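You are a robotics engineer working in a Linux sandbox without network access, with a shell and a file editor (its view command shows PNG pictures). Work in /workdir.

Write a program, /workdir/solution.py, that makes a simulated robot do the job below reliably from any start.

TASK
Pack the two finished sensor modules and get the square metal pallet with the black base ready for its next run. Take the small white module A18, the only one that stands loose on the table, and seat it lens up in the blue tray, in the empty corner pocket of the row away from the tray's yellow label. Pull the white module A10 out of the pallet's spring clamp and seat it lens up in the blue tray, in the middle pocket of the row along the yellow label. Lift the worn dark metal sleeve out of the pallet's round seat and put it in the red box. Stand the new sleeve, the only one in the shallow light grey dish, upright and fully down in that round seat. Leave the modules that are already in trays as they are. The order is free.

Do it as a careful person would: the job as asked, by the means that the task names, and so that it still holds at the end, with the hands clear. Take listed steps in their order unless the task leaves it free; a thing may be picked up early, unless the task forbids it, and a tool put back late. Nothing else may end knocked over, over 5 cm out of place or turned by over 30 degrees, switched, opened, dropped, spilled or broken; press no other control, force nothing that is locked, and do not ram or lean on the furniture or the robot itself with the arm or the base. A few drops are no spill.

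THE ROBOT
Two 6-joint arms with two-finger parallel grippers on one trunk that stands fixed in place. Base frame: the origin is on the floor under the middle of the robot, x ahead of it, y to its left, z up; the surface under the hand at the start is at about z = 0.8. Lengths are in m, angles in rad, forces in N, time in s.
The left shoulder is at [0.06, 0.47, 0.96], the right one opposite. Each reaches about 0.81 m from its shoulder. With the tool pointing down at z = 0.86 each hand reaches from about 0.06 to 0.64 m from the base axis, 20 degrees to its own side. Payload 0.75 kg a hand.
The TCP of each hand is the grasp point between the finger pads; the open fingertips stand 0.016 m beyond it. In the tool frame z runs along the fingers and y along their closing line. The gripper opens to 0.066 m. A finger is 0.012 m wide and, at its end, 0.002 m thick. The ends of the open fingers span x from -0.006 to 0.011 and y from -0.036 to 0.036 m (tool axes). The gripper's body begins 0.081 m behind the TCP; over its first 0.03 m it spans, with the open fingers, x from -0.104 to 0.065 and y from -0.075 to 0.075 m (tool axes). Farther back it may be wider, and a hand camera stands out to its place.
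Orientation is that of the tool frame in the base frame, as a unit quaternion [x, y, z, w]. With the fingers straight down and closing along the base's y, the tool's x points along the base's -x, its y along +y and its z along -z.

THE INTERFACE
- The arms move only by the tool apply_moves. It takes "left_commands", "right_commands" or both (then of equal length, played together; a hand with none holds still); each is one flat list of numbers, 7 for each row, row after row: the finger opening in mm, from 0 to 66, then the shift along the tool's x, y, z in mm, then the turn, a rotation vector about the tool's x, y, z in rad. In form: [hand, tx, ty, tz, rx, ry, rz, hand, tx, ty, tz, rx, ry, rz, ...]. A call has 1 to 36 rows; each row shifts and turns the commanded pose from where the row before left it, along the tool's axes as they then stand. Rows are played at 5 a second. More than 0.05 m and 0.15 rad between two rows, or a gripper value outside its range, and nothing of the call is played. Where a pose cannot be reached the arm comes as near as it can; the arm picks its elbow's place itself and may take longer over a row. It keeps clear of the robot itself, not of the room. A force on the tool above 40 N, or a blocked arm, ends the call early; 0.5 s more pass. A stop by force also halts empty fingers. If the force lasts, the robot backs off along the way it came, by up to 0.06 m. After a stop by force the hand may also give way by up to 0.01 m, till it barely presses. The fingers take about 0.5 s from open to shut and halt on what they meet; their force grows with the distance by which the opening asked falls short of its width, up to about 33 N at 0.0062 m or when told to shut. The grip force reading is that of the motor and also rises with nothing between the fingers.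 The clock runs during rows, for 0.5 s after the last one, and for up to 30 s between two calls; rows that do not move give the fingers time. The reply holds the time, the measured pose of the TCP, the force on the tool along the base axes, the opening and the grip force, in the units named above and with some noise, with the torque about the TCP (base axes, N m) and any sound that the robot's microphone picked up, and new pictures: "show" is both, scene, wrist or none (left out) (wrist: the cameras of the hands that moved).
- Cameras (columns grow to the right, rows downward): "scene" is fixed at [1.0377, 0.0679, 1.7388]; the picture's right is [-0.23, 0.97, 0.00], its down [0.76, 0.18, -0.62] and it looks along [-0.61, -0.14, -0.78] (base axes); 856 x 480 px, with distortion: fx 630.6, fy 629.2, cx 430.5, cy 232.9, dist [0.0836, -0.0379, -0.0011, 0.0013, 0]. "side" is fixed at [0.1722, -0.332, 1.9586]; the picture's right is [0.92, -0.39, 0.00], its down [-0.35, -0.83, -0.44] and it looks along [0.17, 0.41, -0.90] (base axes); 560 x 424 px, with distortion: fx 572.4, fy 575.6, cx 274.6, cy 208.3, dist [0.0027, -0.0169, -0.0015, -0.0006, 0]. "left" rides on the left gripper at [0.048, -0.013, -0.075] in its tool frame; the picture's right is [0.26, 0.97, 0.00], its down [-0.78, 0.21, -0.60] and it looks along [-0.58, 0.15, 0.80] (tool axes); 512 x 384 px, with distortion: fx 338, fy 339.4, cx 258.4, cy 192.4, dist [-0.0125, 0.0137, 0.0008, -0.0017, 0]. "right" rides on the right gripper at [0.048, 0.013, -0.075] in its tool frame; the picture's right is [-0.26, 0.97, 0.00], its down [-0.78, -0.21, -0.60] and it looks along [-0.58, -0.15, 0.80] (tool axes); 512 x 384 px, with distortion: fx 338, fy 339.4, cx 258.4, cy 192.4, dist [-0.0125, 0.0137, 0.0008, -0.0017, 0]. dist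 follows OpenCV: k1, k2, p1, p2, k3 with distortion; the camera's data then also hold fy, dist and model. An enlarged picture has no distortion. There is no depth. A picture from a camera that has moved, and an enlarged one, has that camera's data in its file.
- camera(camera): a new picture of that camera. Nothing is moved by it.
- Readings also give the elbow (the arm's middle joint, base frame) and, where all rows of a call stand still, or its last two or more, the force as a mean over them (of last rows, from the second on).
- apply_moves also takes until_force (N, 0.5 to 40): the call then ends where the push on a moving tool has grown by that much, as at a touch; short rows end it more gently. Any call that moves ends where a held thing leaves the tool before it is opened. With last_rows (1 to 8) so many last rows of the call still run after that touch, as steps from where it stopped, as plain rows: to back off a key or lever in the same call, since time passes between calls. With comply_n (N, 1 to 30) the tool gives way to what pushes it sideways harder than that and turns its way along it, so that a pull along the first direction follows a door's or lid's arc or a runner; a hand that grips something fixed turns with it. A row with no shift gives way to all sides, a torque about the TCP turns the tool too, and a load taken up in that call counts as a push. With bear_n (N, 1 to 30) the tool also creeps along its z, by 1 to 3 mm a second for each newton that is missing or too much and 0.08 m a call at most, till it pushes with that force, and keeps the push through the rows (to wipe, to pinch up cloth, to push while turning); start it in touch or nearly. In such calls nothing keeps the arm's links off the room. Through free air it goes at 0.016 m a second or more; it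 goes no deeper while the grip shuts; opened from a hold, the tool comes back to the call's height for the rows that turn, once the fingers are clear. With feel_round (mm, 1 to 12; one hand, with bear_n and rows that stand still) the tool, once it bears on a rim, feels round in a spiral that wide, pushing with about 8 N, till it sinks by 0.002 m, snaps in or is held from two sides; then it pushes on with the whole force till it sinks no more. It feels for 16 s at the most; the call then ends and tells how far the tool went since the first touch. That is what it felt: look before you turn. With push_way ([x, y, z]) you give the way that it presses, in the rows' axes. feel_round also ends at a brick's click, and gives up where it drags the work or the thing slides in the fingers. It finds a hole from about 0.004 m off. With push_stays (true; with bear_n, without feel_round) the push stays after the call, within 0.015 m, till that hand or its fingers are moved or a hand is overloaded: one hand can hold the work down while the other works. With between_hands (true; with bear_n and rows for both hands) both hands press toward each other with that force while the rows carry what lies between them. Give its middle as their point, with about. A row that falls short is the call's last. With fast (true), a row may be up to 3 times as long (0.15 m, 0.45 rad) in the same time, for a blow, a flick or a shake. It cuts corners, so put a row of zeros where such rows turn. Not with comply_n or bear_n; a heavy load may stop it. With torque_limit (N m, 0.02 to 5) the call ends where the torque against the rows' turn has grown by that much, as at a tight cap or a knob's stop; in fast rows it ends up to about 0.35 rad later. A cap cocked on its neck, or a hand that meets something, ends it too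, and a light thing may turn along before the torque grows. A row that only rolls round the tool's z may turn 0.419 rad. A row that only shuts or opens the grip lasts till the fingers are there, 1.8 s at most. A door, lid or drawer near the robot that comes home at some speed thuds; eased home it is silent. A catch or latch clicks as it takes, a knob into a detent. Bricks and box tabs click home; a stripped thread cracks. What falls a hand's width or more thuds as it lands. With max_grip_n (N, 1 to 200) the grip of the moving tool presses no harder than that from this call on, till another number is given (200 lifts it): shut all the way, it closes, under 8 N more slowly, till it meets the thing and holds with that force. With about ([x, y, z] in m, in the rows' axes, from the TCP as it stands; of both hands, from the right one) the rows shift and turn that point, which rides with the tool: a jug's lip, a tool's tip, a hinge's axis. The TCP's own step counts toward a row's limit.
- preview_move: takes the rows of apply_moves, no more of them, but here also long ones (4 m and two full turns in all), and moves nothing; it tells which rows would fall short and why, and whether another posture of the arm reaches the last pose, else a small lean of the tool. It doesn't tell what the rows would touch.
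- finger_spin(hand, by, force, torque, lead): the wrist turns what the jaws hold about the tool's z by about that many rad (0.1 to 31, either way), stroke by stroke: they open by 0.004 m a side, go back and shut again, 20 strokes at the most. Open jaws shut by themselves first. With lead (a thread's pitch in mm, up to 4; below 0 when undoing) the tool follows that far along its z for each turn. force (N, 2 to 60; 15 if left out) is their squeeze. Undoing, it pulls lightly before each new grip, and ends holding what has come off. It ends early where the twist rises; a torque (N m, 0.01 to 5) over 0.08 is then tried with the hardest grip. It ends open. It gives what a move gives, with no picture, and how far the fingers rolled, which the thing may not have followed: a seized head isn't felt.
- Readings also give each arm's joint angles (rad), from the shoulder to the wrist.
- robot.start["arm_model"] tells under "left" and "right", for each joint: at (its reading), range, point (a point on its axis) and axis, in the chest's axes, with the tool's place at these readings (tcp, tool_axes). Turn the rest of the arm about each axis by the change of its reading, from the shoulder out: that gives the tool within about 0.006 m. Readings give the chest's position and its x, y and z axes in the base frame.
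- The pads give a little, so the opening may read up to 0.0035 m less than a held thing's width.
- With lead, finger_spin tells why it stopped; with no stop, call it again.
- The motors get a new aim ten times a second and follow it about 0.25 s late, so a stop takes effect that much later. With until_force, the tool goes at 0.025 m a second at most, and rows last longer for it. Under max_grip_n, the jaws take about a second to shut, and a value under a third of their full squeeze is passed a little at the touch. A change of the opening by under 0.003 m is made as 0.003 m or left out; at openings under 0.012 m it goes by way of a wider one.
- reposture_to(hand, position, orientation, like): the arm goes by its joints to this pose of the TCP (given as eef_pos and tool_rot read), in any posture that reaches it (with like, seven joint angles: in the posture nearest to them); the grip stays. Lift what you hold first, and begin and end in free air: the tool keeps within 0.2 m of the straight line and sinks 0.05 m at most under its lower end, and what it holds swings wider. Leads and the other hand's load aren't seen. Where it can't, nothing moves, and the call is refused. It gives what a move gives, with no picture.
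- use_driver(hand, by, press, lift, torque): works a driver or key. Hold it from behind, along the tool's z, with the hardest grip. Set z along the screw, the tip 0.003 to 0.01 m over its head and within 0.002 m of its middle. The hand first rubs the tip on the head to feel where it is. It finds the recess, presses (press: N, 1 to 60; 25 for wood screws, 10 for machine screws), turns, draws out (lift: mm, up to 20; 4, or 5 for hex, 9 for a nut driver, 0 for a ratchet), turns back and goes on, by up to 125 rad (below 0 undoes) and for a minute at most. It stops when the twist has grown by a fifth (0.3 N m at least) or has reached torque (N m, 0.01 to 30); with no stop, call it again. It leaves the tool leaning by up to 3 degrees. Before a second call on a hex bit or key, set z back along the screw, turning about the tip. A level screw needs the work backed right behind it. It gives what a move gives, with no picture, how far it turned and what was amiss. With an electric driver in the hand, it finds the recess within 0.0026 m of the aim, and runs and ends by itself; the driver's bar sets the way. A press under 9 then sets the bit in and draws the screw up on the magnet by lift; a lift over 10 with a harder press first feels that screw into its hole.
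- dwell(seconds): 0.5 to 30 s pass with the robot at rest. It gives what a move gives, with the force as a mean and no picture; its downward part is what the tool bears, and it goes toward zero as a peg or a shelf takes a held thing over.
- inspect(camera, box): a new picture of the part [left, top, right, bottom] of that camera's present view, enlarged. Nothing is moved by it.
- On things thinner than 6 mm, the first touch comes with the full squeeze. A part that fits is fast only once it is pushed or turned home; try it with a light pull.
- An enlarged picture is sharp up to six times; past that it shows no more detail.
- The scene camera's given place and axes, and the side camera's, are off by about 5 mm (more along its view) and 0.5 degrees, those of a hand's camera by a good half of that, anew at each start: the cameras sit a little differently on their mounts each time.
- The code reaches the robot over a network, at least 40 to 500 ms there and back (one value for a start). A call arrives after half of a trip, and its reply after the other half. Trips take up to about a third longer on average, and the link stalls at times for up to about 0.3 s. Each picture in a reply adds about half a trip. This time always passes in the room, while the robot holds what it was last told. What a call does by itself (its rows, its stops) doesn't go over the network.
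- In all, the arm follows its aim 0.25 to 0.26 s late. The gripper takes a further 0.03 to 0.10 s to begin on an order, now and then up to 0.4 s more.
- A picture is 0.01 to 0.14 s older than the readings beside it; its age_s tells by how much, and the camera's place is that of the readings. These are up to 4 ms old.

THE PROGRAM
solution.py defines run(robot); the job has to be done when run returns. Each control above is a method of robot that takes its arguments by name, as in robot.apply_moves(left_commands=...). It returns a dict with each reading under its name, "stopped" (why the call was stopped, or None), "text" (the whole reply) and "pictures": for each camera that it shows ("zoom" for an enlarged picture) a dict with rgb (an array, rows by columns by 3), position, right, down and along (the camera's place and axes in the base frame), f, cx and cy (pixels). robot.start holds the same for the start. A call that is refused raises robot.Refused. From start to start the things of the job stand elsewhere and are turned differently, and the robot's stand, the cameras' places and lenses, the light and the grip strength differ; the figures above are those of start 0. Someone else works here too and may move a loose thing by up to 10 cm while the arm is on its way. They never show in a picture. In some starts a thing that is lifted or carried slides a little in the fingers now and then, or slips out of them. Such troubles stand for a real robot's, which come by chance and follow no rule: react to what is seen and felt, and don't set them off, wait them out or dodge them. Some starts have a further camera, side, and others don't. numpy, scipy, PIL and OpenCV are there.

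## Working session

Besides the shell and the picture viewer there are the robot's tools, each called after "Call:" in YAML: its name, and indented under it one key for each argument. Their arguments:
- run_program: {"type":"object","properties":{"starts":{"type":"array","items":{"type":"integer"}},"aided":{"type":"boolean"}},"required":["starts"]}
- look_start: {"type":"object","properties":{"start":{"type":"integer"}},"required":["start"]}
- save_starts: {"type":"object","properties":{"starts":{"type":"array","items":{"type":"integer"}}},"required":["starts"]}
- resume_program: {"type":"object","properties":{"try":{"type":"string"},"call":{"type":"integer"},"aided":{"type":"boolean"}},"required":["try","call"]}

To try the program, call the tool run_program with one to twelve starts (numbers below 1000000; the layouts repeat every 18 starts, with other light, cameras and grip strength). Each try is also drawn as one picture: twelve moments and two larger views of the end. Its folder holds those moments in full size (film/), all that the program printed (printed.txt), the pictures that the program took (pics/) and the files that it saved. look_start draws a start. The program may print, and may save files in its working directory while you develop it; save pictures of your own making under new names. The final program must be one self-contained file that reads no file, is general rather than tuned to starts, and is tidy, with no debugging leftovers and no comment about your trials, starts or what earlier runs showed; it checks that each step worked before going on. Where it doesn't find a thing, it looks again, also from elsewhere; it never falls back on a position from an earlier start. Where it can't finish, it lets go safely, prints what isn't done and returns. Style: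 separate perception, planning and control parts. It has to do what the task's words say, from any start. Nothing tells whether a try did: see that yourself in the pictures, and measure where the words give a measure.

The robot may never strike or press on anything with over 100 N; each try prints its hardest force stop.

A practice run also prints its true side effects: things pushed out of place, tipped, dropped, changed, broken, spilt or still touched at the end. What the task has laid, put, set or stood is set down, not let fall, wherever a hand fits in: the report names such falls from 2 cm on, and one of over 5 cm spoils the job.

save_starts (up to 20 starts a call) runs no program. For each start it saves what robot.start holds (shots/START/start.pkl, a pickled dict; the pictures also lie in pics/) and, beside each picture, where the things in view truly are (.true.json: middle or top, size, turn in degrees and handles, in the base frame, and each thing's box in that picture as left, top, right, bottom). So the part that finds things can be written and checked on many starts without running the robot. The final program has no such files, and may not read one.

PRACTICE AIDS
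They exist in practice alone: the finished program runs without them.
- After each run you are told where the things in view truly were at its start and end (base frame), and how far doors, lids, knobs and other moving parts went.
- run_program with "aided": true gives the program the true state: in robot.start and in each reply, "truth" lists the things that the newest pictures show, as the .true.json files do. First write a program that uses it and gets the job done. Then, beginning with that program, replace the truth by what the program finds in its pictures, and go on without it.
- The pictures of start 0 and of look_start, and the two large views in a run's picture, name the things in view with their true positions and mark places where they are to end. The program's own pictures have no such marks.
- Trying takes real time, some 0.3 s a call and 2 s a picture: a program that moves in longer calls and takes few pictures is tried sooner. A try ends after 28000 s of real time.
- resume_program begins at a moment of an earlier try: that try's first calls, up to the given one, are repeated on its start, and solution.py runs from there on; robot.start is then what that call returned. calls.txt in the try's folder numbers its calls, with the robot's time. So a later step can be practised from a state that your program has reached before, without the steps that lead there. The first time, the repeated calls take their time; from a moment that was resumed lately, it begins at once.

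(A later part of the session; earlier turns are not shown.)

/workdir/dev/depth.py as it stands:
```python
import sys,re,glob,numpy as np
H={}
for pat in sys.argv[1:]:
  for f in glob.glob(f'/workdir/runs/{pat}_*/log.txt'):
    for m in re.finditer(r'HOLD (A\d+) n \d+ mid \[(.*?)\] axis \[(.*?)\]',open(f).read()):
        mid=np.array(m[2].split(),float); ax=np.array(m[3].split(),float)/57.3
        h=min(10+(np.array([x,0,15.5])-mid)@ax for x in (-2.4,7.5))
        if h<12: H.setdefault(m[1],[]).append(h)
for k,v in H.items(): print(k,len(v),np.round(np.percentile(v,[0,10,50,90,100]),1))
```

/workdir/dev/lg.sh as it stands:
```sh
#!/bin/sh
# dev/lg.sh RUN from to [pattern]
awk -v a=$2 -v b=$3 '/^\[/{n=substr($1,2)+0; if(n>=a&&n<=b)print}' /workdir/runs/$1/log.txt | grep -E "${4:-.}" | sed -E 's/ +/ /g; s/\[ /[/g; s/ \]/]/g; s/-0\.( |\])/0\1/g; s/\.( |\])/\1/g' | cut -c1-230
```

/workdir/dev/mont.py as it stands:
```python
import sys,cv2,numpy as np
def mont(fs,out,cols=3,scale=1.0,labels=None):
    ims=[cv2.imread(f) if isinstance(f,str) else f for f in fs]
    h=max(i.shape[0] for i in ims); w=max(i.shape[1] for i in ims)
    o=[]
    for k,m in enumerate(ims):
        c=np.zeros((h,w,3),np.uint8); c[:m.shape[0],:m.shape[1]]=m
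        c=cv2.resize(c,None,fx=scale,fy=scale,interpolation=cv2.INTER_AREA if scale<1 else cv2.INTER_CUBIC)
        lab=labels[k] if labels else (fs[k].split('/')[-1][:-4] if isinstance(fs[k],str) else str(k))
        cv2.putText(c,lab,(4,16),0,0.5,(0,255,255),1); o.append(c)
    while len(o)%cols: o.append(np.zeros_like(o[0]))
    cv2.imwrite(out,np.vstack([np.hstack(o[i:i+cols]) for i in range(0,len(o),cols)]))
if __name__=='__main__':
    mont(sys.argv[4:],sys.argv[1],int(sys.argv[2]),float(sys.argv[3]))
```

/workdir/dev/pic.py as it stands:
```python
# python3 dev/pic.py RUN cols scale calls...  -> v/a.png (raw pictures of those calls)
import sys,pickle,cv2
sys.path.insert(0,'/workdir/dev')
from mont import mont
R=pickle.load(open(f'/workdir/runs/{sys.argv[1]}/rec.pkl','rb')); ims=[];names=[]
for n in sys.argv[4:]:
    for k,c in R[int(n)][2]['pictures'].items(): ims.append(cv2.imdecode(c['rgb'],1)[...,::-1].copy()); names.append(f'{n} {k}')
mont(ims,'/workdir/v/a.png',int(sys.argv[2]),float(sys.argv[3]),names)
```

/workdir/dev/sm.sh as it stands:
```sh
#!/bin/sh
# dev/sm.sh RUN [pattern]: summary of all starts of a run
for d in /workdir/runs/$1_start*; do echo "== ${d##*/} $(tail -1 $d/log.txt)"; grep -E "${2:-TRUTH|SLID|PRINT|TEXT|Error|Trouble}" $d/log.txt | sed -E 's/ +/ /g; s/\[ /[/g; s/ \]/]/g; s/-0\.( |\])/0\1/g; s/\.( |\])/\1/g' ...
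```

```bash
cd /workdir && dev/sm.sh 023 && python3 dev/depth.py 023; dev/lg.sh 023_start91 18 45 | cut -c1-200 | head -90
```

```text
== 023_start85 [89] cpu 85
[43] held A10 still 0.57 slid 0.64 [-0.1 -0.4 -0.6 -0.9 0 -0.1] SLID true [-14 194 95] tilt 1
[45] held A10 still 0.52 slid 0.61 [0.1 0.3 -2.1 -1.1 0.5 0.1] SLID true [-5 3 49] tilt 2
== 023_start86 [133] cpu 108
[105] TRUTH new moved [628 135 815] [628 104 815] tilt 0 yaw -90.0
[105] PRINT new is not where it was
== 023_start87 [113] cpu 113
== 023_start88 [117] cpu 97
[38] held A10 still 0.45 slid 0.51 [0 -0.2 -0.1 -1.5 0.4 0.2] SLID true [8 1 54] tilt 1
[58] held A18 still 0.35 slid 0.56 [-0.2 0 -2.1 0.3 1.1 -0.1] SLID true [-151 -41 41] tilt 3
[71] TRUTH A18 moved [328 -119 814] [350 -183 814] tilt 0 yaw -37.0
[71] PRINT A18 is not where it was
== 023_start89 [109] cpu 83
[80] held new still 0.50 slid 0.54 [1.2 -1.1 0.3 -3.3 -3.1 0] SLID true [0 0 27] tilt 1
[96] held new still 0.58 slid 0.74 [-2.7 2.6 0.2 7.7 7.5 0] SLID true [0 0 15] tilt 9
== 023_start90 [103] cpu 83
[77] TRUTH A18 was held [448 -122 820] [452 -122 819] tilt 0 yaw 90.0
[77] TRUTH pk18 was held [448 -122 805] [452 -123 805] tilt None yaw -89.0
[77] TRUTH pk10 moved [394 -68 805] [397 -69 805] tilt None yaw -89.0
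== 023_start91 [133] cpu 117
[22] held worn still 0.39 slid 0.44 [1 -1 0.8 -4 -4.8 0] SLID true [22 -229 71] tilt 3
[23] held worn still 0.22 slid 0.42 [-1.6 2.1 0.4 -3.7 -15.2 0] SLID true [4 -2 32] tilt 3
[25] held worn still 0.06 slid 0.39 [14.8 -13.3 4.3 -29 -20.4 2.7] SLID true [4 -1 0] tilt 18
[29] TEXT ['stops so far: 1, the hardest at 42 N', 'stopped in row 3 (left hand): the force on the tool passed its limit at 42 N (
[29] PRINT the left arm did not get there (stopped in row 3 (left hand): the force on the tool passed its limit at 42 N (the readi
[30] TEXT ['stops so far: 1, the hardest at 42 N']
[31] held worn still 0.25 slid 0.32 [0.1 -0.2 0.1 -0.2 -1.2 -0.5] SLID true [45 -277 63] tilt 46
[32] TEXT ['stops so far: 1, the hardest at 42 N']
[47] held worn still 0.28 slid 0.34 [1.1 -1 -0.6 -2.6 -3.2 0] SLID true [47 -278 53] tilt 55
[48] TEXT ['stops so far: 1, the hardest at 42 N']
[50] TRUTH worn was held [371 93 859] [372 97 854] tilt 90 yaw -42.0
[50] TEXT ['stops so far: 1, the hardest at 42 N']
[54] PRINT worn is not where it was
[55] TEXT ['stops so far: 1, the hardest at 42 N']
== 023_start92 [96] cpu 84
[33] PRINT the fingers did not close on A10
[70] TRUTH A18 was held [369 -124 821] [367 -124 819] tilt 0 yaw -90.0
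[82] held new still 0.55 slid 0.61 [-0.1 0.1 0.7 -0.6 -1.3 0] SLID true [175 43 3] tilt 0
== 023_start93 [101] cpu 86
[21] held worn still 0.43 slid 0.51 [0.9 -0.9 0.7 -3.4 -3.8 0] SLID true [-7 -273 74] tilt 1
[23] held worn still 0.36 slid 0.43 [-0.8 0.8 -0.6 2.5 2.9 0] SLID true [0 1 13] tilt 4
[64] TRUTH A18 was held [328 -123 820] [324 -123 819] tilt 0 yaw -91.0
[64] TRUTH pk18 was held [327 -124 805] [323 -124 805] tilt None yaw -91.0
[64] TRUTH pk10 moved [273 -70 805] [270 -69 805] tilt None yaw -91.0
[69] TRUTH new moved [485 185 815] [502 210 815] tilt 0 yaw -88.0
[69] PRINT new is not where it was
[81] held new still 0.56 slid 0.63 [-0.4 0.2 1.5 -1.1 -1.8 0] SLID true [190 67 2] tilt 0
[83] held new still 0.49 slid 0.54 [0.1 -0.1 -2.2 1.5 1.9 0] SLID true [1 -2 25] tilt 2
== 023_start94 [113] cpu 100
[100] held new still 0.57 slid 0.64 [-0.1 0.1 0.7 -0.5 -1.1 0] SLID true [174 43 2] tilt 0
== 023_start95 [133] cpu 98
[49] TRUTH A10 moved [282 -35 814] [223 -7 814] tilt 0 yaw -91.0
[49] PRINT A10 is not where it was
== 023_start96 [95] cpu 84
[25] held worn still 0.44 slid 0.48 [-0.5 0.5 -0.3 1.4 1.4 0] SLID true [7 -3 38] tilt 1
[49] TRUTH A18 moved [493 -86 814] [466 -37 814] tilt 0 yaw 81.0
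[49] PRINT A18 is not where it was
[81] held new still 0.47 slid 0.58 [-0.2 0.2 1 -0.5 -1.5 0] SLID true [175 45 3] tilt 0
A10 15 [2.9 4.2 4.9 5.7 6.2]
A18 16 [3.3 3.6 4.7 5.5 5.8]
[18] move l t=75 rows 10 open 28.1 F [-6.6 4.8 0]
[18] bend 1.44 dq [0 38 52 -1 -89 1] miss [-0.1 8.7 -9.2 -0.7 0.1 1] mm [-1.4 1.9 1.3]
[18] obs le pallet sc 0.60 n 194 sh 0.27 sd 1.3 chi 2 inn [-0.7 0.2 0.2 0.2 0.2 0] 
[18] obs le worn sc 0.56 n 74 sh 0.80 sd 0.6 chi 0 inn [-0.1 -0.1 0.3 0 0 0] 
[19] move l t=78 rows 7 open 28.1 F [-2.8 2.8 1.3]
[19] bend 1.44 dq [-1 10 -13 -2 7 0] miss [-1 0 -2.3 0.1 -0.2 0.2] mm [-0.2 0.9 -0.7]
[19] obs le pallet sc 0.62 n 190 sh 0.28 sd 0.9 chi 0 inn [-0.1 0 0.1 0 0.1 0] 
[19] obs le worn sc 0.59 n 74 sh 0.80 sd 0.6 chi 0 inn [0 0.1 0.3 0 0 0] 
[19] STEER 2 miss [-0.2 0.9 -0.9]
[20] move l t=80 rows 8 open 28.1 F [-0.3 1 1.6]
[20] bend 1.46 dq [0 28 19 0 -47 0] miss [0 -0.2 -0.3 -0.2 1.5 0] mm [0.1 -0.1 -0.2]
[20] obs le pallet sc 0.62 n 169 sh 0.24 sd 1.0 chi 0 inn [-0.2 -0.1 -0.3 0 0 0] 
[20] obs le worn sc 0.53 n 74 sh 0.80 sd 0.6 chi 0 inn [0.2 0.1 0 0 -0.1 0] 
[20] STEER 1 miss [0.1 -0.1 0.1]
[21] move l t=82 rows 2 open 13.8 F [-2 0 1.6]
[21] obs le worn sc 0.62 n 50 sh 0.54 sd 1.3 chi 0 inn [0 0.1 0.1 0 0 0] 
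[21] HOLD worn n 46 mid [2.7 0.2 15.2] axis [0 -0.1 -57.3]
[22] move l t=86 rows 12 open 13.8 F [2.5 -3.4 -3]
[22] bend 1.41 dq [0 -51 -48 0 99 1] miss [-1.3 -13.3 -0.1 2 0.8 -2.3] mm [-0.3 0.6 -5.9]
[22] held worn still 0.39 slid 0.44 [1 -1 0.8 -4 -4.8 0] SLID true [22 -229 71] tilt 3
[22] PLAN worn left w 14 tilt 6 r 0.0 to box [327 374.4 803.4] yaw 43
[23] move l t=91 rows 22 open 13.6 F [-2.5 0.6 -2.2]
[23] bend 2.01 dq [540 -311 601 -55 -205 -184] miss [0.3 -7.2 -0.6 7.1 3.7 -2.6] mm [-0.5 -1.1 -2.2]
[23] held worn still 0.22 slid 0.42 [-1.6 2.1 0.4 -3.7 -15.2 0] SLID true [4 -2 32] tilt 3
[23] obs le box sc 0.76 n 90 sh 0.39 sd 5.4 chi 6 inn [-5.4 1.8 3.6 0 0.2 -0.3] 
[24] move l t=95 rows 11 open 13.6 F [-12.1 1.3 1.1]
[24] bend 1.90 dq [125 195 -118 -169 150 236] miss [2.3 7.2 -7.2 1 4.5 -3.1] mm [-1.3 -0.5 0.7]
[24] held worn still 0.18 slid 0.25 [-1.7 2 1.7 8.6 11.2 -2.5] true [3 0 9] tilt 18
[24] obs le box sc 0.69 n 67 sh 0.25 sd 1.8 chi 1 inn [0.3 0.7 -0.9 -0.1 -0.1 0.1] 
[24] STEER 1 miss [-1.3 -1.2 1.5]
[25] move l t=98 rows 8 open 13.6 F [-1.7 0.3 7.8]
[25] bend 1.91 dq [0 28 7 -6 -33 4] miss [-0.2 2.8 3.6 -0.7 -2.9 1] mm [1.3 -0.1 1.5]
[25] held worn still 0.06 slid 0.39 [14.8 -13.3 4.3 -29 -20.4 2.7] SLID true [4 -1 0] tilt 18
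[25] obs le box sc 0.67 n 37 sh 0.14 sd 0.8 chi 0 inn [0.1 0.1 -0.3 -0.1 0 -0.1] 
[26] move l t=104 rows 21 open 13.6 F [-4.4 0.6 20.7]
[26] bend 1.53 dq [-24 387 -373 38 600 -108] miss [0.3 13.7 7.7 -0.6 -17.8 21.2] mm [2.2 -0.4 7]
[26] held worn still 0.33 slid 0.32 [-0.1 0 0.1 -0.2 -0.4 -0.2] true [-11 -2 9] tilt 50
[26] obs le box sc 0.72 n 141 sh 0.53 sd 3.4 chi 2 inn [0 -1.3 -1.5 0.7 0.2 0] 
[27] move l t=106 rows 7 open 13.6 F [-9.9 4.7 26.1]
[27] bend 1.52 dq [-5 24 -1 0 -12 10] miss [-4.1 22.1 1.3 -0.4 -9.2 26.2] mm [2.6 0.7 7.7]
[27] held worn still 0.34 slid 0.35 [0.4 -0.5 0.5 -1 -1.4 -0.3] true [-11 -1 9] tilt 50
[27] obs le box sc 0.73 n 141 sh 0.53 sd 0.7 chi 2 inn [0.4 -0.3 -0.3 0.2 0 -0.1] 
[28] move l t=110 rows 11 open 13.6 F [1.2 2 30.9]
[28] bend 1.52 dq [-6 25 -3 1 -7 23] miss [-2.4 16.6 6.6 -0.9 -18.8 33.1] mm [2.4 0.4 8]
[28] held worn still 0.32 slid 0.31 [1.2 -1.1 0.4 -3.4 -3.7 0.1] true [-11 -1 9] tilt 51
[28] obs le box sc 0.73 n 141 sh 0.53 sd 0.7 chi 2 inn [0.3 -0.6 0 0 0 -0.1] 
[29] TEXT ['stops so far: 1, the hardest at 42 N', 'stopped in row 3 (left hand): the force on the tool passed its limit at 42 N (the readings are from after the stop); the commanded pose is now the m
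[29] move l t=111 rows 7 open 13.6 F [-4 1.2 3.1]
[29] PRINT the left arm did not get there (stopped in row 3 (left hand): the force on the tool passed its limit at 42 N (the readings are from after the stop); the commanded pose is now the measured o
[30] TEXT ['stops so far: 1, the hardest at 42 N']
[30] move l t=114 rows 11 open 13.6 F [4.4 -1.6 -1.6]
[30] bend 1.51 dq [0 -89 -3 -3 91 -18] miss [-0.4 -10 12.1 -2.6 9 -9.4] mm [3.9 -0.4 -3.4]
[30] PLAN worn left w 14 tilt 55 r 0.0 to pallet [379.7 103.8 846.5] yaw 89
[31] TEXT ['stops so far: 1, the hardest at 42 N']
[31] move l t=120 rows 23 open 13.6 F [0.2 -1 -1.8]
[31] bend 1.20 dq [-299 81 -295 -727 -340 -844] miss [2.5 -30.6 0.3 -10.7 11.7 -2.8] mm [-0.7 0.8 -16.5]
[31] held worn still 0.25 slid 0.32 [0.1 -0.2 0.1 -0.2 -1.2 -0.5] SLID true [45 -277 63] tilt 46
[31] obs le pallet sc 0.64 n 292 sh 0.43 sd 4.7 chi 1 inn [2 2.1 -0.6 0 0.3 0] 
[32] TEXT ['stops so far: 1, the hardest at 42 N']
[32] move l t=123 rows 8 open 13.6 F [-3.2 2.1 -0.7]
[32] bend 1.23 dq [15 24 22 -39 -23 71] miss [-2 -11 -2.9 -4.8 6.8 -2.1] mm [0.2 1.8 -6.9]
[32] held worn still 0.33 slid 0.35 [0.3 -0.3 0.3 -0.4 -0.9 -0.2] true [49 -274 44] tilt 47
[32] obs le pallet sc 0.68 n 231 sh 0.35 sd 1.0 chi 0 inn [-0.3 -0.1 -0.3 0 0.1 -0.1] 
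[33] TEXT ['stops so far: 1, the hardest at 42 N']
[33] move l t=126 rows 12 open 13.6 F [3 -2.1 1.6]
[33] bend 1.22 dq [-2 -9 -4 -6 9 -2] miss [3.9 -2 5.7 -5.7 0.7 3.2] mm [-0.2 -1.2 -0.5]
[33] held worn still 0.33 slid 0.34 [0.2 -0.2 0.2 -0.1 -0.7 -0.3] true [48 -277 50] tilt 47
[33] obs le pallet sc 0.66 n 261 sh 0.39 sd 0.8 chi 0 inn [0.1 0 0 0 0 0] 
[33] STEER 2 miss [-0.3 -1.1 -0.5]
[34] TEXT ['stops so far: 1, the hardest at 42 N']
[34] move l t=129 rows 7 open 13.6 F [-2 1.4 3.1]
[34] bend 1.23 dq [4 17 7 -8 -10 20] miss [1.7 4.6 2.2 -3.3 1.9 0.8] mm [0.5 -0.7 2]
[34] held worn still 0.33 slid 0.34 [0.2 -0.2 0.1 -0.3 -0.8 -0.2] true [49 -277 43] tilt 48
[34] obs le pallet sc 0.67 n 228 sh 0.34 sd 0.8 chi 0 inn [-0.1 -0.1 0 0 0 0] 
[35] TEXT ['stops so far: 1, the hardest at 42 N']
[35] move l t=131 rows 7 open 13.6 F [-7.5 3.2 2.8]
[35] bend 1.23 dq [2 4 2 -3 2 1] miss [-0.9 2.4 -0.1 3.4 -3.7 -3.2] mm [-0.1 -0.1 1.9]
[35] held worn still 0.32 slid 0.34 [0.2 -0.2 0.1 -0.3 -0.8 -0.2] true [48 -276 43] tilt 48
[35] obs le pallet sc 0.68 n 228 sh 0.34 sd 0.8 chi 0 inn [0 -0.1 0 -0.1 0 0] 
[35] STEER 2 miss [0 -0.1 1.8]
[36] TEXT ['stops so far: 1, the hardest at 42 N']
[36] move l t=134 rows 8 open 13.6 F [-12.4 7.5 4.6]
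[36] bend 1.23 dq [-1 8 0 2 -7 3] miss [-0.6 7.8 0.1 4.2 -3.9 2.3] mm [0.4 -0.5 4.5]
[36] held worn still 0.33 slid 0.35 [0.3 -0.3 0.1 -0.5 -1.1 -0.2] true [49 -277 43] tilt 48
[36] obs le pallet sc 0.66 n 230 sh 0.35 sd 0.8 chi 0 inn [-0.1 0 -0.1 0 0 0] 
[37] TEXT ['stops so far: 1, the hardest at 42 N']
[37] move l t=137 rows 9 open 13.6 F [-12.6 7.6 6.5]
[37] bend 1.23 dq [-1 12 1 4 -7 5] miss [-3.6 7.9 1.9 7 -5.7 -4.3] mm [1.6 -0.1 5.5]
[37] held worn still 0.31 slid 0.34 [0.8 -0.7 -0.5 -2.4 -2.7 0.1] true [50 -277 43] tilt 53
[37] obs le pallet sc 0.67 n 222 sh 0.33 sd 0.8 chi 0 inn [0.1 0 -0.1 0 0 0] 
```

```bash
cd /workdir && python3 dev/pic.py 023_start91 3 1 21 22 23 24 25 26 && cat src/p5_world.py
```

```text
class Belief:
    """A Kalman filter over named poses and vectors.

    `ties` are dicts {name: matrix}, which give some error as a sum over the errors of the named values.
    """

    def __init__(self):
        self.values, self.spans, self.covariance = {}, {}, np.zeros((0, 0))

    def __getitem__(self, name):
        return self.values[name]

    def _matrix(self, ties, rows):
        H = np.zeros((rows, len(self.covariance)))
        for name, matrix in ties.items():
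            H[:, self.spans[name]] = matrix
        return H

    def set(self, name, value, covariance, ties=None):
        size = len(covariance)
        if name not in self.spans:
            self.spans[name] = slice(len(self.covariance), len(self.covariance) + size)
            self.covariance = np.pad(self.covariance, (0, size))
        span, H = self.spans[name], self._matrix(ties or {}, size)
        shared = H @ self.covariance
        self.covariance[span], self.covariance[:, span] = shared, shared.T
        self.covariance[span, span] = shared @ H.T + covariance
        self.values[name] = value

    def loosen(self, covariance, effects):
        """Allows for an unseen change, which moves each named value by its matrix in `effects`."""
        G = self._matrix({name: matrix.T for name, matrix in effects.items()}, len(covariance)).T
        self.covariance += G @ covariance @ G.T

    def covariance_of(self, ties):
        H = self._matrix(ties, 6)
        return H @ self.covariance @ H.T

    def learn(self, ties, before, step, after):
        """Takes in that the tied error, so far of covariance `before`, is `step` with covariance `after`."""
        gain = self.covariance @ self._matrix(ties, 6).T @ np.linalg.inv(before)
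        self.covariance -= gain @ (before - after) @ gain.T
        self.covariance = (self.covariance + self.covariance.T) / 2
        change = gain @ step
        for name, value in self.values.items():
            part = change[self.spans[name]]
            self.values[name] = value @ twist(part) if value.ndim == 2 else value + part


def resting(T, shift, turn, sink=0.2 * MM, lean=0.15 * DEG):
    """Covariance, in a thing's axes, of its pose on a level surface."""
    A = adjoint(pose(rotation=T[:3, :3].T))
    return A @ spread((shift, shift, sink), (lean, lean, turn)) @ A.T


class Hand:
    """What is known of one arm: its last reading, its camera's mount and what it holds."""

    def __init__(self, side, start):
        self.side = side
        self.joints, self.opening = read_joints(side, start), start[side + "_opening"]
        self.mount = self.given_mount = inverse(forward(side, self.joints)) @ View(start["pictures"][side]).pose
        self.mount_score = 0.2
        self.held, self.hold, self.sight = None, None, None
        self.palm = palm_solids(side)


class World:
    """Where the things and the hands truly are, as far as the pictures tell.

    The error of each arm is modelled as six joint offsets and a shift of its shoulder.
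    """

    SEEN, CLEAR = 0.2, 0.3
    ARM_ERROR = np.diag(np.r_[np.array([1.0, 1.0, 1.5, 3.0, 3.0, 3.0]) * DEG, np.full(3, 4 * MM)] ** 2)

    def __init__(self, start):
        self.belief = Belief()
        self.kinds, self.hosts, self.rests, self.lost = {}, {}, {}, {}
        self.missed, self.clutter = [], Clutter()
        self.hands = {side: Hand(side, start) for side in SIDES}
        self.given = {name: View(start["pictures"][name]).pose for name in ("scene", "side")
                      if name in start["pictures"]}
        for side in SIDES:
            self.forget(side)
        for name, T in self.given.items():
            self.belief.set(name, T, spread((5 * MM, 5 * MM, 8 * MM), 0.5 * DEG))
        for side in SIDES:
            self.calibrate(View(start["pictures"][side], side))

    def __getitem__(self, name):
        hand = self.holder(name)
        return self.tool(hand.side) @ hand.hold if hand else self.belief[name]

    def __contains__(self, name):
        return name in self.kinds

    # ---- the arms

    def frames(self, side, q=None):
        """True poses of upper arm, forearm and tool at these readings."""
        error = self.belief[side]
        return pose(error[6:]) @ links(side, (self.hands[side].joints if q is None else q) + error[:6])

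    def tool(self, side, q=None):
        return self.frames(side, q)[2]

    def joints_for(self, side, T):
        """The readings at which the tool truly has these poses."""
        error = self.belief[side]
        return joints_for(side, pose(-error[6:]) @ T) - error[:6]

    def take_reading(self, reply):
        for side, hand in self.hands.items():
            joints = read_joints(side, reply)
            way = np.abs(joints - hand.joints)
            if way.max() > 0.002:
                drift = np.r_[0.0008 + 0.01 * way + 0.003 * way[:5].max(), np.full(3, 0.0002 + 0.002 * way.max())]
                self.belief.loosen(np.diag(drift ** 2), {side: np.eye(9)})
            hand.joints, hand.opening = joints, reply[side + "_opening"]

    def forget(self, side):
        self.belief.set(side, np.zeros(9), self.ARM_ERROR)

    def distrust(self, side):
        self.belief.loosen(self.ARM_ERROR / 12, {side: np.eye(9)})

    def arm_solids(self, side):
        hand, (upper, fore, tool) = self.hands[side], self.frames(side)
        return [solid.moved(tool) for solid in hand.palm + finger_solids(hand.opening)] + [
            Solid.box((-35, 85), (-50, 50), (-60, 330)).moved(upper),
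            Solid.box((-30, 30), (-45, 45), (-30, 320)).moved(fore)]

    # ---- the things

    def holder(self, name):
        return next((hand for hand in self.hands.values() if hand.held == name), None)

    def lying_about(self):
        return [name for name in self.kinds if not self.holder(name)]

    def hulls(self, but=None):
        return [solid.moved(self[name]) for name in self.lying_about() if name != but
                for solid in self.kinds[name].hull]

    def enter(self, name, kind, T, covariance, host=None):
        """Notes a thing; one that rests on a host shares the host's error."""
        ties = {host: adjoint(inverse(T) @ self[host])} if host else None
        self.kinds[name], self.hosts[name] = kind, host
        self.belief.set(name, T, covariance, ties)
        for guest, (guest_kind, stance) in self.lost.pop(name, {}).items():
            self.enter(guest, guest_kind, T @ stance, resting(stance, 1.5 * MM, 3 * DEG), name)

    def ground(self, point):
        """The thing that would bear what stands at a point, or None for the table."""
        for host in FLOORS:
            if host in self and (np.abs(apply(inverse(self[host]), point)) < self.kinds[host].corners.max(axis=0))[:2].all():
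                return host
        return None

    def note_rest(self, name):
        host = self.hosts[name]
        self.rests[name] = host, inverse(self[host]) @ self[name] if host else self[name]

    def guests(self, host):
        return [name for name in self.lying_about() if self.hosts[name] == host]

    def unsettle(self, name, shift, turn):
        """Allows for a thing having slid and turned on its ground, with all that rests on it."""
        effects = {other: adjoint(inverse(self[other]) @ self[name]) for other in [name] + self.guests(name)}
        self.belief.loosen(resting(self[name], shift, turn), effects)

    def lose(self, name):
        """Takes a thing off the map, with what rests on it; its last pose is kept."""
        hand = self.holder(name)
        if hand:
            self.belief.values[name], hand.held = self[name], None
        else:
            self.note_rest(name)
        self.lost[name] = {guest: (self.kinds.pop(guest), inverse(self[name]) @ self[guest])
                           for guest in self.guests(name)}
        self.missed.append((name, self[name][:2, 3]))
        self.kinds.pop(name)

    def proof(self, name, T):
        """The evidence that a small thing needs to count as found at T; more where it was missed again and again."""
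        times = sum(other == name and np.linalg.norm(T[:2, 3] - place) < 0.015 for other, place in self.missed)
        return SMALL[name].proof + 0.08 * max(times - 1, 0)

    # ---- the cameras

    def view(self, camera, picture):
        view = View(picture, camera)
        self.aim(view)
        return view

    def aim(self, view, but=None):
        """Gives the view its camera's pose as now believed, and the bodies in its way."""
        hand = self.hands.get(view.camera)
        if hand:
            tool = self.tool(hand.side)
            view.pose = tool @ hand.mount
            view.screens = [solid.moved(tool) for solid in finger_solids(hand.opening)]
        else:
            view.pose = self.belief[view.camera]
            view.screens = [solid for side in SIDES for solid in self.arm_solids(side)]
        for name, kind in self.kinds.items():
            if name != but:
                view.screens += [solid.moved(self[name]) for solid in kind.shape.solids]

    def camera_ties(self, camera, T, q=None):
        """How the camera's error seems to move a thing at T."""
        if camera in self.given:
            return {camera: -adjoint(inverse(T) @ self.belief[camera])}
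        q = self.hands[camera].joints if q is None else q
        tool = self.tool(camera, q)
        J = np.c_[jacobian(camera, q + self.belief[camera][:6]), np.vstack([tool[:3, :3].T, np.zeros((3, 3))])]
        return {camera: -adjoint(inverse(T) @ tool) @ J}

    def try_pose(self, view, kind, T, covariance, ties=None):
        """Fits a thing that may be at T, without believing it yet."""
        ties = {**self.camera_ties(view.camera, T), **(ties or {})}
        blur = spread(0.15 * MM + 0.002 * kind.radius, (1 * MM / kind.radius + 0.01) * 0.1)
        prior = Fit(T, self.belief.covariance_of(ties) + covariance + blur)
        return prior, locate(view, kind.shape, prior), ties

    def observe(self, view, name, least=SEEN, within=np.inf):
        """Looks for a known thing near its believed pose, and learns from it; whether it is seen."""
        self.aim(view, but=name)
        prior, fit, ties = self.try_pose(view, self.kinds[name], self[name], 0, {name: np.eye(6)})
        if not self.kinds[name].period:
            fit.pose = fit.pose @ standing(0, 0, -difference(prior.pose, fit.pose)[5], 0)
        step = difference(prior.pose, fit.pose)
        if fit.score < least or fit.count < 25 or np.linalg.norm(step[:3]) > within:
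            return False
        self.belief.learn(ties, prior.covariance, step, fit.covariance)
        seen = inverse(view.pose) @ fit.pose
        self.aim(view, but=name)
        if np.linalg.norm(step[:3]) > 4 * MM:
            rest = difference(inverse(view.pose) @ self[name], seen)
            self.belief.learn(ties, prior.covariance, rest, prior.covariance)
        return True

    def observe_widely(self, view, name):
        """Looks farther out for a thing, as if it had been nudged or the arm's error had changed."""
        kept = self.belief.covariance.copy()
        self.distrust(view.camera)
        self.unsettle(name, 4 * MM, 6 * DEG)
        seen = self.observe(view, name, least=self.CLEAR, within=0.015)
        if not seen:
            self.belief.covariance = kept
        return seen

    def doubt(self, side, q, name):
        """How far off a thing may be from where the hand, at these joint readings, would expect it."""
        ties = {**self.camera_ties(side, self[name], q), name: np.eye(6)}
        return math.sqrt(np.linalg.eigvalsh(self.belief.covariance_of(ties)[:3, :3]).max())

    def in_sight(self, view, name):
        """The share of a thing's edges that the view should show."""
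        self.aim(view, but=name)
        return Outline(view, self.kinds[name].shape, self[name], most=100).share

    def calibrate(self, view):
        """Finds how the camera sits on its hand, from the outlines of the empty fingers."""
        hand = self.hands[view.camera]
        view.pose, view.screens = hand.given_mount, []
        A = adjoint(view.pose)
        fit = locate(view, finger_shape(hand.opening), Fit(np.eye(4), A @ spread(3 * MM, 0.3 * DEG) @ A.T))
        if fit.score > hand.mount_score:
            hand.mount, hand.mount_score = inverse(fit.pose) @ view.pose, fit.score
        self.aim(view)
        return fit

    def take_hold(self, view, name):
        """Notes that the hand has closed on a thing, and how that looks from its camera."""
        hand = self.hands[view.camera]
        self.aim(view, but=name)
        hand.sight = as_seen(view, self.kinds[name].shape, self[name])
        self.note_rest(name)
        hand.held, hand.hold, self.hosts[name] = name, inverse(self.tool(hand.side)) @ self[name], None

    def touch(self, side, level):
        """Learns the arm's error in height from what it holds having met the ground at this level."""
        T = pose(self[self.hands[side].held][:3, 3])
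        ties = self.camera_ties(side, T)
        before = self.belief.covariance_of(ties) + spread(0.5 * MM, 0.1 * DEG)
        gain = before[2] / (before[2, 2] + (0.3 * MM) ** 2)
        self.belief.learn(ties, before, gain * (T[2, 3] - level), before - np.outer(gain, before[2]))

    def let_go(self, view, host, level):
        """Notes how a thing has settled as the fingers opened: upright on a level, or otherwise."""
        hand = self.hands[view.camera]
        name, T = hand.held, self[hand.held]
        self.aim(view, but=name)
        upright = levelled(T, level)
        settled = locate(view, hand.sight, Fit(upright, resting(upright, MM, 2 * DEG, 0.6 * MM, 0.7 * DEG)))
        askew = locate(view, hand.sight, Fit(T, spread(2.5 * MM, 7 * DEG)))
        hand.held = None
        if settled.evidence > askew.evidence - 0.15:
            T = levelled(settled.pose, level)
            self.enter(name, self.kinds[name], T, resting(T, 0.7 * MM, DEG), host)
        else:
            self.enter(name, self.kinds[name], askew.pose, spread(MM, 3 * DEG), host)

    def observe_held(self, view, margin):
        """Follows the held thing where the view shows, by this margin, that it has slid or swung in the fingers."""
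        hand = self.hands[view.camera]
        self.aim(view, but=hand.held)
        A = adjoint(inverse(hand.hold) @ pose(TIP))

        def fit(shifts, turns):
            covariance = spread(np.multiply(shifts, MM), np.multiply(turns, DEG))
            return locate(view, hand.sight, Fit(self[hand.held], A @ covariance @ A.T))

        still, slid = fit(0.15, 0.3), fit((3, 0.3, 3), (1, 8, 1))
        if max(still.evidence, slid.evidence) < self.CLEAR:
            slid = fit((6, 0.5, 6), (3, 20, 3))
        if slid.evidence > max(still.evidence + margin, self.CLEAR):
            hand.hold = inverse(self.tool(hand.side)) @ slid.pose
```

View /workdir/v/a.png

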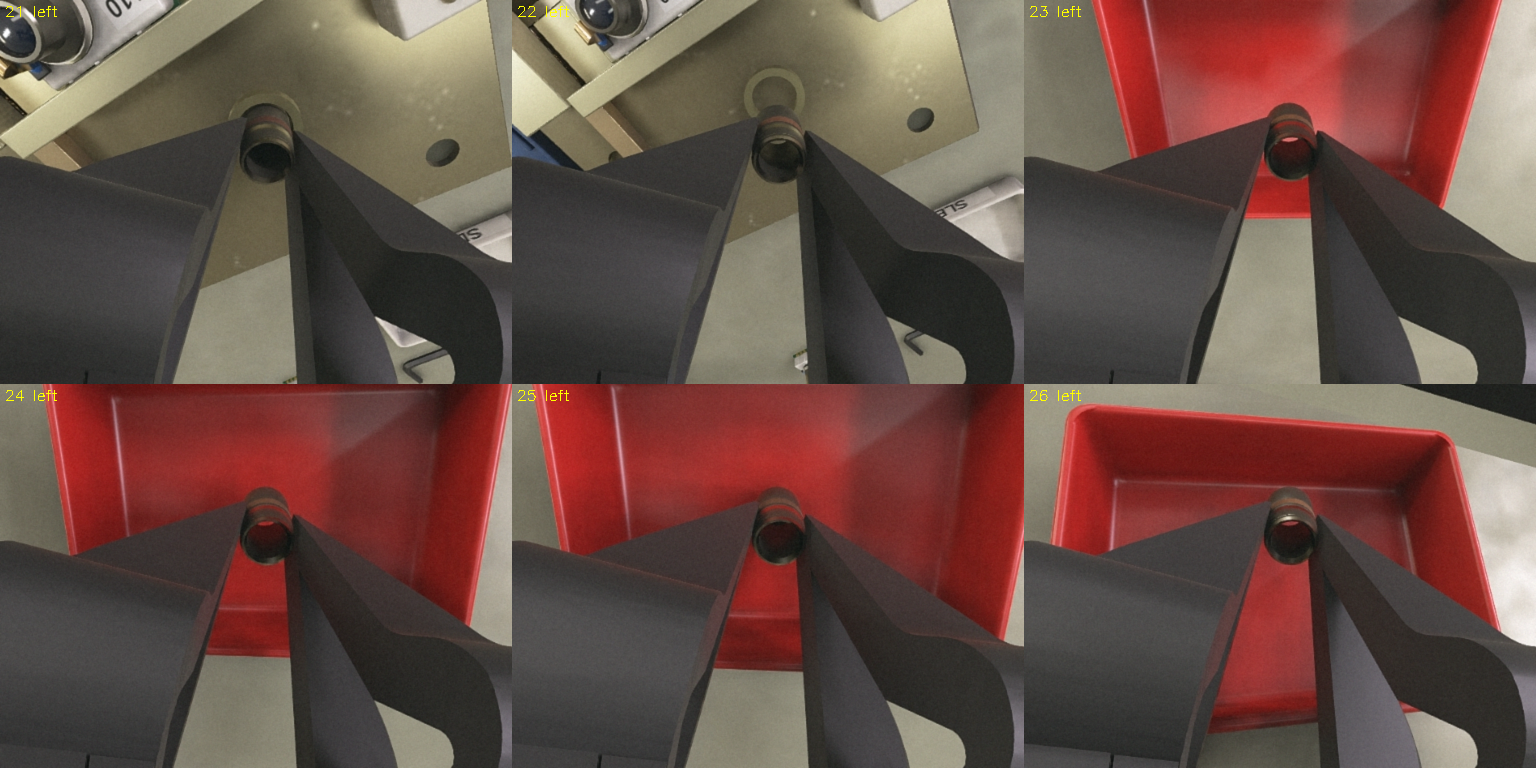

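```bash
cd /workdir && cat src/p2_shape.py && sed -n 1,215p src/p4_perception.py
```

```text
# ======================================================================== shapes

# How the colour (log RGB) inside an edge differs from the colour outside; zeros if not known.
ANY = np.zeros(3)
BRIGHT = unit([1, 1, 1])
DARK = -BRIGHT
GREEN = unit([-0.8, 0.7, -0.1])
DEEP_GREEN = unit([-1, -0.4, -0.7])
BLUE = unit([-1, -0.2, 0.7])
YELLOW = unit([1, 0.5, -0.8])
RED = unit([0.5, -0.8, -0.8])
# Some edges only show where their outward side faces the eye, others only where it faces away.
NEAR, FAR = 1, -1


class Shape:
    """What a thing looks like: points along its edges, and the bodies that can hide them.

    Each edge keeps the `detail` in force when it was added: how wide the feature is that it bounds.
    """

    def __init__(self, spacing):
        self.spacing = spacing
        self.detail = 100
        self.rows = np.zeros((0, 14))
        self.solids = []
        self.barrels = []
        self.patches = []

    @staticmethod
    def _rows(points, along, outward, tone, only=0, detail=100):
        parts = np.broadcast_arrays(points * MM, unit(along), unit(outward), tone)
        return np.c_[np.hstack(parts), np.tile((only, detail * MM), (len(points), 1))]

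    def _add(self, *edge):
        self.rows = np.vstack([self.rows, self._rows(*edge, self.detail)])

    def _count(self, length):
        return max(2, round(length / self.spacing))

    def line(self, a, b, outward=EZ, tone=ANY, trim=0.5, only=0):
        a, b = np.array(a, float), np.array(b, float)
        length = np.linalg.norm(b - a)
        count = self._count(length - 2 * trim)
        steps = trim + (np.arange(count) + 0.5) / count * (length - 2 * trim)
        self._add(a + steps[:, None] * unit(b - a), b - a, outward, tone, only)

    def rectangle(self, xs, ys, z, tone=ANY, trim=0.5, below=False, sides="xXyY", only=0):
        """The outline of a level face; with below, the lower edges of four upright faces."""
        (x0, x1), (y0, y1) = xs, ys
        edges = {"x": ((x0, y0, z), (x0, y1, z), -EX), "X": ((x1, y0, z), (x1, y1, z), EX),
                 "y": ((x0, y0, z), (x1, y0, z), -EY), "Y": ((x0, y1, z), (x1, y1, z), EY)}
        for a, b, outward in (edges[side] for side in sides):
            self.line(a, b, -EZ if below else outward, tone, trim, only)

    def circle(self, x, y, z, radius, tone=ANY, only=0):
        count = max(8, self._count(2 * math.pi * radius))
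        angles = np.arange(count) * 2 * math.pi / count
        radial = np.c_[np.cos(angles), np.sin(angles), np.zeros(count)]
        self._add((x, y, z) + radius * radial, np.cross(EZ, radial), radial, tone, only)

    def corners(self, x, y, zs, tone=ANY):
        """The upright edges of a block about the z axis, where they are part of its outline."""
        for sx, sy in itertools.product((1, -1), repeat=2):
            for outward in (sx * EX, sy * EY):
                self.line((sx * x, sy * y, zs[0]), (sx * x, sy * y, zs[1]), outward, tone, 0, FAR)

    def block(self, xs, ys, zs, top=ANY, foot=ANY, upright=True, trim=0.5):
        self.solids.append(Solid.box(xs, ys, zs))
        if top is not None:
            self.rectangle(xs, ys, zs[1], top, trim)
        if foot is not None:
            self.rectangle(xs, ys, zs[0], foot, trim, below=True)
        if upright:
            for x, y in itertools.product(xs, ys):
                self.line((x, y, zs[0]), (x, y, zs[1]), EX, ANY, trim)

    def barrel(self, x, y, radius, zs, tone=ANY):
        """An upright cylinder, whose outline depends on where it is seen from."""
        self.solids.append(Solid.round(x, y, radius, zs))
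        self.barrels.append((np.array([x, y, 0.0]) * MM, radius * MM, zs, tone))

    def paint(self, xs, ys, z, hue):
        """A level patch whose colour (log RGB) leans well toward a hue."""
        grid = itertools.product(np.linspace(*xs, 4), np.linspace(*ys, 8), [z])
        self.patches.append((np.array(list(grid)) * MM, hue))

    def edges_from(self, eye):
        """Rows of (point, direction, outward, tone, near or far, detail) as seen from the eye."""
        rows = [self.rows]
        for centre, radius, (z0, z1), tone in self.barrels:
            toward = (eye - centre) * (1, 1, 0)
            cosine = radius / max(np.linalg.norm(toward), 1e-6)
            if cosine > 0.7:
                continue
            count = self._count(z1 - z0)
            heights = z0 + (np.arange(count) + 0.5) / count * (z1 - z0)
            for sine in (math.sqrt(1 - cosine ** 2), -math.sqrt(1 - cosine ** 2)):
                outward = cosine * unit(toward) + sine * np.cross(EZ, unit(toward))
                points = (centre + radius * outward) / MM + heights[:, None] * EZ
                rows.append(self._rows(points, EZ, outward, tone))
        return np.vstack(rows)


# ======================================================================== perception

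class View:
    """A picture with its camera. Other bodies that stand in the way go into `screens`."""

    def __init__(self, picture, camera=None):
        self.camera = camera
        self.rgb = np.asarray(picture["rgb"])
        axes = np.array([picture["right"], picture["down"], picture["along"]], float).T
        u, _, vt = np.linalg.svd(axes)
        self.pose = pose(picture["position"], u @ vt)
        self.focal = np.array([picture["f"], picture.get("fy", picture["f"])], float)
        self.centre = np.array([picture["cx"], picture["cy"]], float) - 0.5
        self.lens = np.array(picture.get("dist", np.zeros(5)), float)
        self.size = np.array(self.rgb.shape[1::-1])
        self.tones = np.log(self.rgb.astype(np.float32) + 20)
        self.screens = []
        self._slopes = {}

    def project(self, points):
        """Pixels of points, and their depths."""
        local = (np.asarray(points, float) - self.pose[:3, 3]) @ self.pose[:3, :3]
        depth = local[..., 2]
        x, y = np.clip(np.moveaxis(local[..., :2], -1, 0) / np.maximum(depth, 1e-4), -5, 5)
        k1, k2, p1, p2, k3 = self.lens
        r2 = np.minimum(x * x + y * y, 1.3)
        radial = 1 + r2 * (k1 + r2 * (k2 + r2 * k3))
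        bent = np.stack([x * radial + 2 * p1 * x * y + p2 * (r2 + 2 * x * x),
                         y * radial + 2 * p2 * x * y + p1 * (r2 + 2 * y * y)], axis=-1)
        return bent * self.focal + self.centre, depth

    def on_level(self, pixels, z):
        """Where the lines of sight through these pixels meet the level z."""
        matrix = np.array([[self.focal[0], 0, self.centre[0]], [0, self.focal[1], self.centre[1]], [0, 0, 1]])
        flat = cv2.undistortPoints(np.asarray(pixels, float).reshape(-1, 1, 2), matrix, self.lens)[:, 0]
        rays = np.c_[flat, np.ones(len(flat))] @ self.pose[:3, :3].T
        eye = self.pose[:3, 3]
        return eye + rays * ((z - eye[2]) / np.minimum(rays[:, 2], -0.05))[:, None]

    def inside(self, pixels, margin=2):
        return ((pixels >= margin) & (pixels <= self.size - 1 - margin)).all(axis=-1)

    def screened(self, points):
        hidden = np.zeros(len(points), bool)
        for solid in self.screens:
            hidden |= solid.hides(self.pose[:3, 3], points, 0.4 * MM)
        return hidden

    def slopes(self, blur):
        """Steps of the tones along the columns and the rows, for edges of this width."""
        if blur not in self._slopes:
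            soft = cv2.GaussianBlur(self.tones, (0, 0), blur)
            gain = 2.5 * math.hypot(blur, 1.0) / 8
            self._slopes[blur] = (cv2.Sobel(soft, cv2.CV_32F, 1, 0) * gain,
                                  cv2.Sobel(soft, cv2.CV_32F, 0, 1) * gain)
        return self._slopes[blur]


def sample(image, pixels):
    """The image's values at pixels of any array shape."""
    flat = pixels.reshape(-1, 2).astype(np.float32)
    padded = np.vstack([flat, np.zeros((-len(flat) % 512, 2), np.float32)]).reshape(-1, 512, 2)
    values = cv2.remap(image, padded, None, cv2.INTER_LINEAR, borderMode=cv2.BORDER_CONSTANT)
    return values.reshape(padded.shape[0] * 512, -1)[:len(flat)].reshape(pixels.shape[:-1] + (-1,))


def thinned(items, most):
    return items[np.linspace(0, len(items) - 1, most).astype(int)] if len(items) > most else items


class Outline:
    """The edge points of a shape that a view shows, with the shape at a given pose."""

    def __init__(self, view, shape, T, most=700, blur=1.0, clipped=True):
        eye = apply(inverse(T), view.pose[:3, 3])
        rows = shape.edges_from(eye)
        sight = unit(eye - rows[:, :3])
        keep = np.abs((sight * rows[:, 3:6]).sum(axis=1)) < 0.93
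        keep &= (sight * rows[:, 6:9]).sum(axis=1) * rows[:, 12] >= 0.08 * np.abs(rows[:, 12])
        pixels, depth = view.project(apply(T, rows[:, :3]))
        widths = rows[:, 13] * np.abs((np.cross(rows[:, 3:6], rows[:, 6:9]) * sight).sum(axis=1))
        keep = np.flatnonzero(keep & (widths * view.focal[0] > 2 * blur * depth))
        keep = thinned(keep, 3 * most)
        for solid in shape.solids:
            keep = keep[~solid.hides(eye, rows[keep, :3] + 0.3 * MM * sight[keep], -0.15 * MM)]
        whole = max(len(keep), 1)
        if clipped:
            keep = keep[(depth[keep] > 0.03) & view.inside(pixels[keep], 3)]
            keep = keep[~view.screened(apply(T, rows[keep, :3]))]
        rows, self.share = rows[thinned(keep, most)], len(keep) / whole
        self.view, self.rows, self.tones = view, rows, rows[:, 9:12]
        self.place(T)

    def __len__(self):
        return len(self.rows)

    def place(self, T):
        self.points = apply(T, self.rows[:, :3])
        self.pixels, self.depth = self.view.project(self.points)
        along, outward = (self.view.project(apply(T, self.rows[:, :3] + 1e-4 * self.rows[:, k:k + 3]))[0]
                          - self.pixels for k in (3, 6))
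        normals = unit(along[:, ::-1] * (1, -1))
        self.normals = normals * np.where((normals * outward).sum(axis=1) < 0, -1, 1)[:, None]

    def steps(self, pixels, blur):
        """Step of the tones across each edge point (points, trials, 2), and how large it is along."""
        gx, gy = (sample(image, pixels) for image in self.view.slopes(blur))
        nx, ny = self.normals.T[:, :, None, None].astype(np.float32)
        across, along = gx * nx + gy * ny, gx * ny - gy * nx
        signed = -(across * self.tones[:, None].astype(np.float32)).sum(axis=2)
        across = np.where(self.tones.any(axis=1)[:, None], signed, np.linalg.norm(across, axis=2))
        return across, np.linalg.norm(along, axis=2)

    def likeness(self, pixels, blur):
        """From about -1 to 1: how well the picture shows each edge point at each trial pixel."""
        across, along = self.steps(pixels, blur)
        return (across - along) / (np.abs(across) + along + 0.15)

    def matches(self, reach, blur=0.8):
        """For each point, how far out along its normal the picture's edge lies, and a weight."""
        offsets = np.arange(-math.ceil(2.5 * reach) - 1, math.ceil(2.5 * reach) + 1.01, 0.5)
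        across, along = self.steps(self.pixels[:, None] + offsets[:, None] * self.normals[:, None], blur)
        before, here, after = across[:, :-2], across[:, 1:-1], across[:, 2:]
        peak = (here > before) & (here >= after) & (here > 0.04)
        found = offsets[1:-1] + 0.25 * (after - before) / np.maximum(2 * here - before - after, 1e-6)
        clear = np.clip((here - along[:, 1:-1]) / (np.abs(here) + 0.15), 0, 1)
        weight = np.where(peak, clear ** 2 * np.exp(-0.5 * np.minimum((found / reach) ** 2, 60)), 0)
        total = weight.sum(axis=1)
        return (weight * np.where(peak, found, 0)).sum(axis=1) / (total + 1e-9), total / (total + 0.15)

    def gradients(self, T):
        """How each point moves along its normal, in pixels, with a small motion of the shape."""
        view = self.view
        local = apply(inverse(view.pose), self.points)
        depth = np.maximum(local[:, 2], 0.02)
        pull = self.normals * view.focal / depth[:, None]
        pull = np.c_[pull, -(pull * local[:, :2]).sum(axis=1) / depth]
        pull = pull @ view.pose[:3, :3].T @ T[:3, :3]
        return np.c_[pull, np.cross(self.rows[:, :3], pull)]


class Fit:
    """A pose with its covariance; how well, how many and what share of the edge points are seen there."""

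    def __init__(self, T, covariance, score=0.0, count=0, share=0.0):
        self.pose, self.covariance, self.score, self.count, self.share = T, covariance, score, count, share

    @property
    def evidence(self):
        return self.score * math.sqrt(self.share)


def refine(view, shape, prior, start=None, reach=4.0):
    """Pulls the shape's edges onto the picture's, weighed against the prior."""
    T = prior.pose if start is None else start
    belief = np.linalg.inv(prior.covariance)
    information = belief
    for width in np.geomspace(reach, 0.9, 4):
        outline = Outline(view, shape, T)
        if len(outline) < 12:
            return Fit(prior.pose, prior.covariance)
        noise = np.hypot(1.2, 0.4 * MM * view.focal[0] / outline.depth)
        for _ in range(3):
            offsets, weights = outline.matches(width)
            J = outline.gradients(T)
            weighted = J.T * (weights / noise ** 2)
            information = belief + weighted @ J
            T = T @ twist(np.linalg.solve(information, weighted @ offsets - belief @ difference(prior.pose, T)))
            outline.place(T)
    score = outline.likeness(outline.pixels[:, None], 1.0).mean()
    return Fit(T, np.linalg.inv(information), float(score), len(outline), outline.share)


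def as_seen(view, shape, T):
    """The edges of a shape at T that the view shows clearly, each put exactly where it is shown."""
    outline = Outline(view, shape, T)
    for reach in (1.2, 0.7, 0.5):
        offsets, _ = outline.matches(reach)
        shifts = outline.normals * (offsets * outline.depth / view.focal[0])[:, None]
        outline.rows[:, :3] += shifts @ view.pose[:3, :2].T @ T[:3, :3]
        outline.place(T)
    seen = Shape(shape.spacing)
    seen.rows = outline.rows[outline.likeness(outline.pixels[:, None], 1.0)[:, 0] > 0.3]
    seen.rows[:, 12] = 0
    return seen


def best_shifts(view, shape, T, reach, blur, count=1):
    """Slides the shape's outline over the picture; the best (likeness, pose) pairs."""
    outline = Outline(view, shape, T, most=160, blur=blur)
    if len(outline) < 12:
        return []
    line = np.arange(-math.ceil(reach / blur), math.ceil(reach / blur) + 1) * blur
    shifts = np.stack(np.meshgrid(line, line), axis=-1)
    scores = outline.likeness(outline.pixels[:, None] + shifts.reshape(1, -1, 2), blur).mean(axis=0)
    scores = scores.reshape(shifts.shape[:2])
    peaks = np.argwhere(scores >= cv2.dilate(scores, np.ones((3, 3))))
    peaks = peaks[np.argsort(-scores[tuple(peaks.T)])[:count]]
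    scale = outline.depth.mean() / view.focal
    return [(scores[i, j], shifted(T, view.pose[:3, :2] @ (shifts[i, j] * scale))) for i, j in peaks]


def locate(view, shape, prior):
    """The best fit of a shape within the reach of the prior."""
    T, C = prior.pose, prior.covariance
    outline = Outline(view, shape, T, most=60, clipped=False)
    if not len(outline) or not view.inside(outline.pixels, -150).any():
        return Fit(T, C)
    J = outline.gradients(T)[view.inside(outline.pixels, -150)]
    doubt = min(math.sqrt(np.percentile(((J @ C) * J).sum(axis=1), 80)), 50)
    starts, blur = [T], 1.0
    if doubt > 1.5:
        size = np.ptp(np.clip(outline.pixels, 0, view.size), axis=0).max() / 2
```

```bash
cd /workdir && ls runs | sed 's/_start.*//' | uniq -c | tr '\n' ' '; ls runs/023_start91 runs/017_start*[0] | head -40; cat dev/depth.py; df -h /workdir | tail -1
```

```text
      1 002       1 003       4 004       2 005       1 006       1 007       2 008       1 009       2 010       4 011       8 012      10 013      12 014      12 015      12 016      12 017       4 018       1 019       5 020      12 021       4 022      12 023 runs/017_start60:
calls.txt
film
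film.png
log.txt
obs.pkl
pics
plan023.pkl
plan031.pkl
plan037.pkl
plan045.pkl
plan055.pkl
plan067.pkl
plan074.pkl
plan081.pkl
plan096.pkl
plan107.pkl
plan116.pkl
plan125.pkl
printed.txt
rec.pkl
solution.py

runs/023_start91:
calls.txt
film
film.png
log.txt
obs.pkl
pics
plan014.pkl
plan022.pkl
plan030.pkl
plan051.pkl
plan068.pkl
plan079.pkl
plan088.pkl
plan099.pkl
plan108.pkl
plan119.pkl
import sys,re,glob,numpy as np
H={}
for pat in sys.argv[1:]:
  for f in glob.glob(f'/workdir/runs/{pat}_*/log.txt'):
    for m in re.finditer(r'HOLD (A\d+) n \d+ mid \[(.*?)\] axis \[(.*?)\]',open(f).read()):
        mid=np.array(m[2].split(),float); ax=np.array(m[3].split(),float)/57.3
        h=min(10+(np.array([x,0,15.5])-mid)@ax for x in (-2.4,7.5))
        if h<12: H.setdefault(m[1],[]).append(h)
for k,v in H.items(): print(k,len(v),np.round(np.percentile(v,[0,10,50,90,100]),1))
/dev/vda        252G   12G   70G  14% /
```

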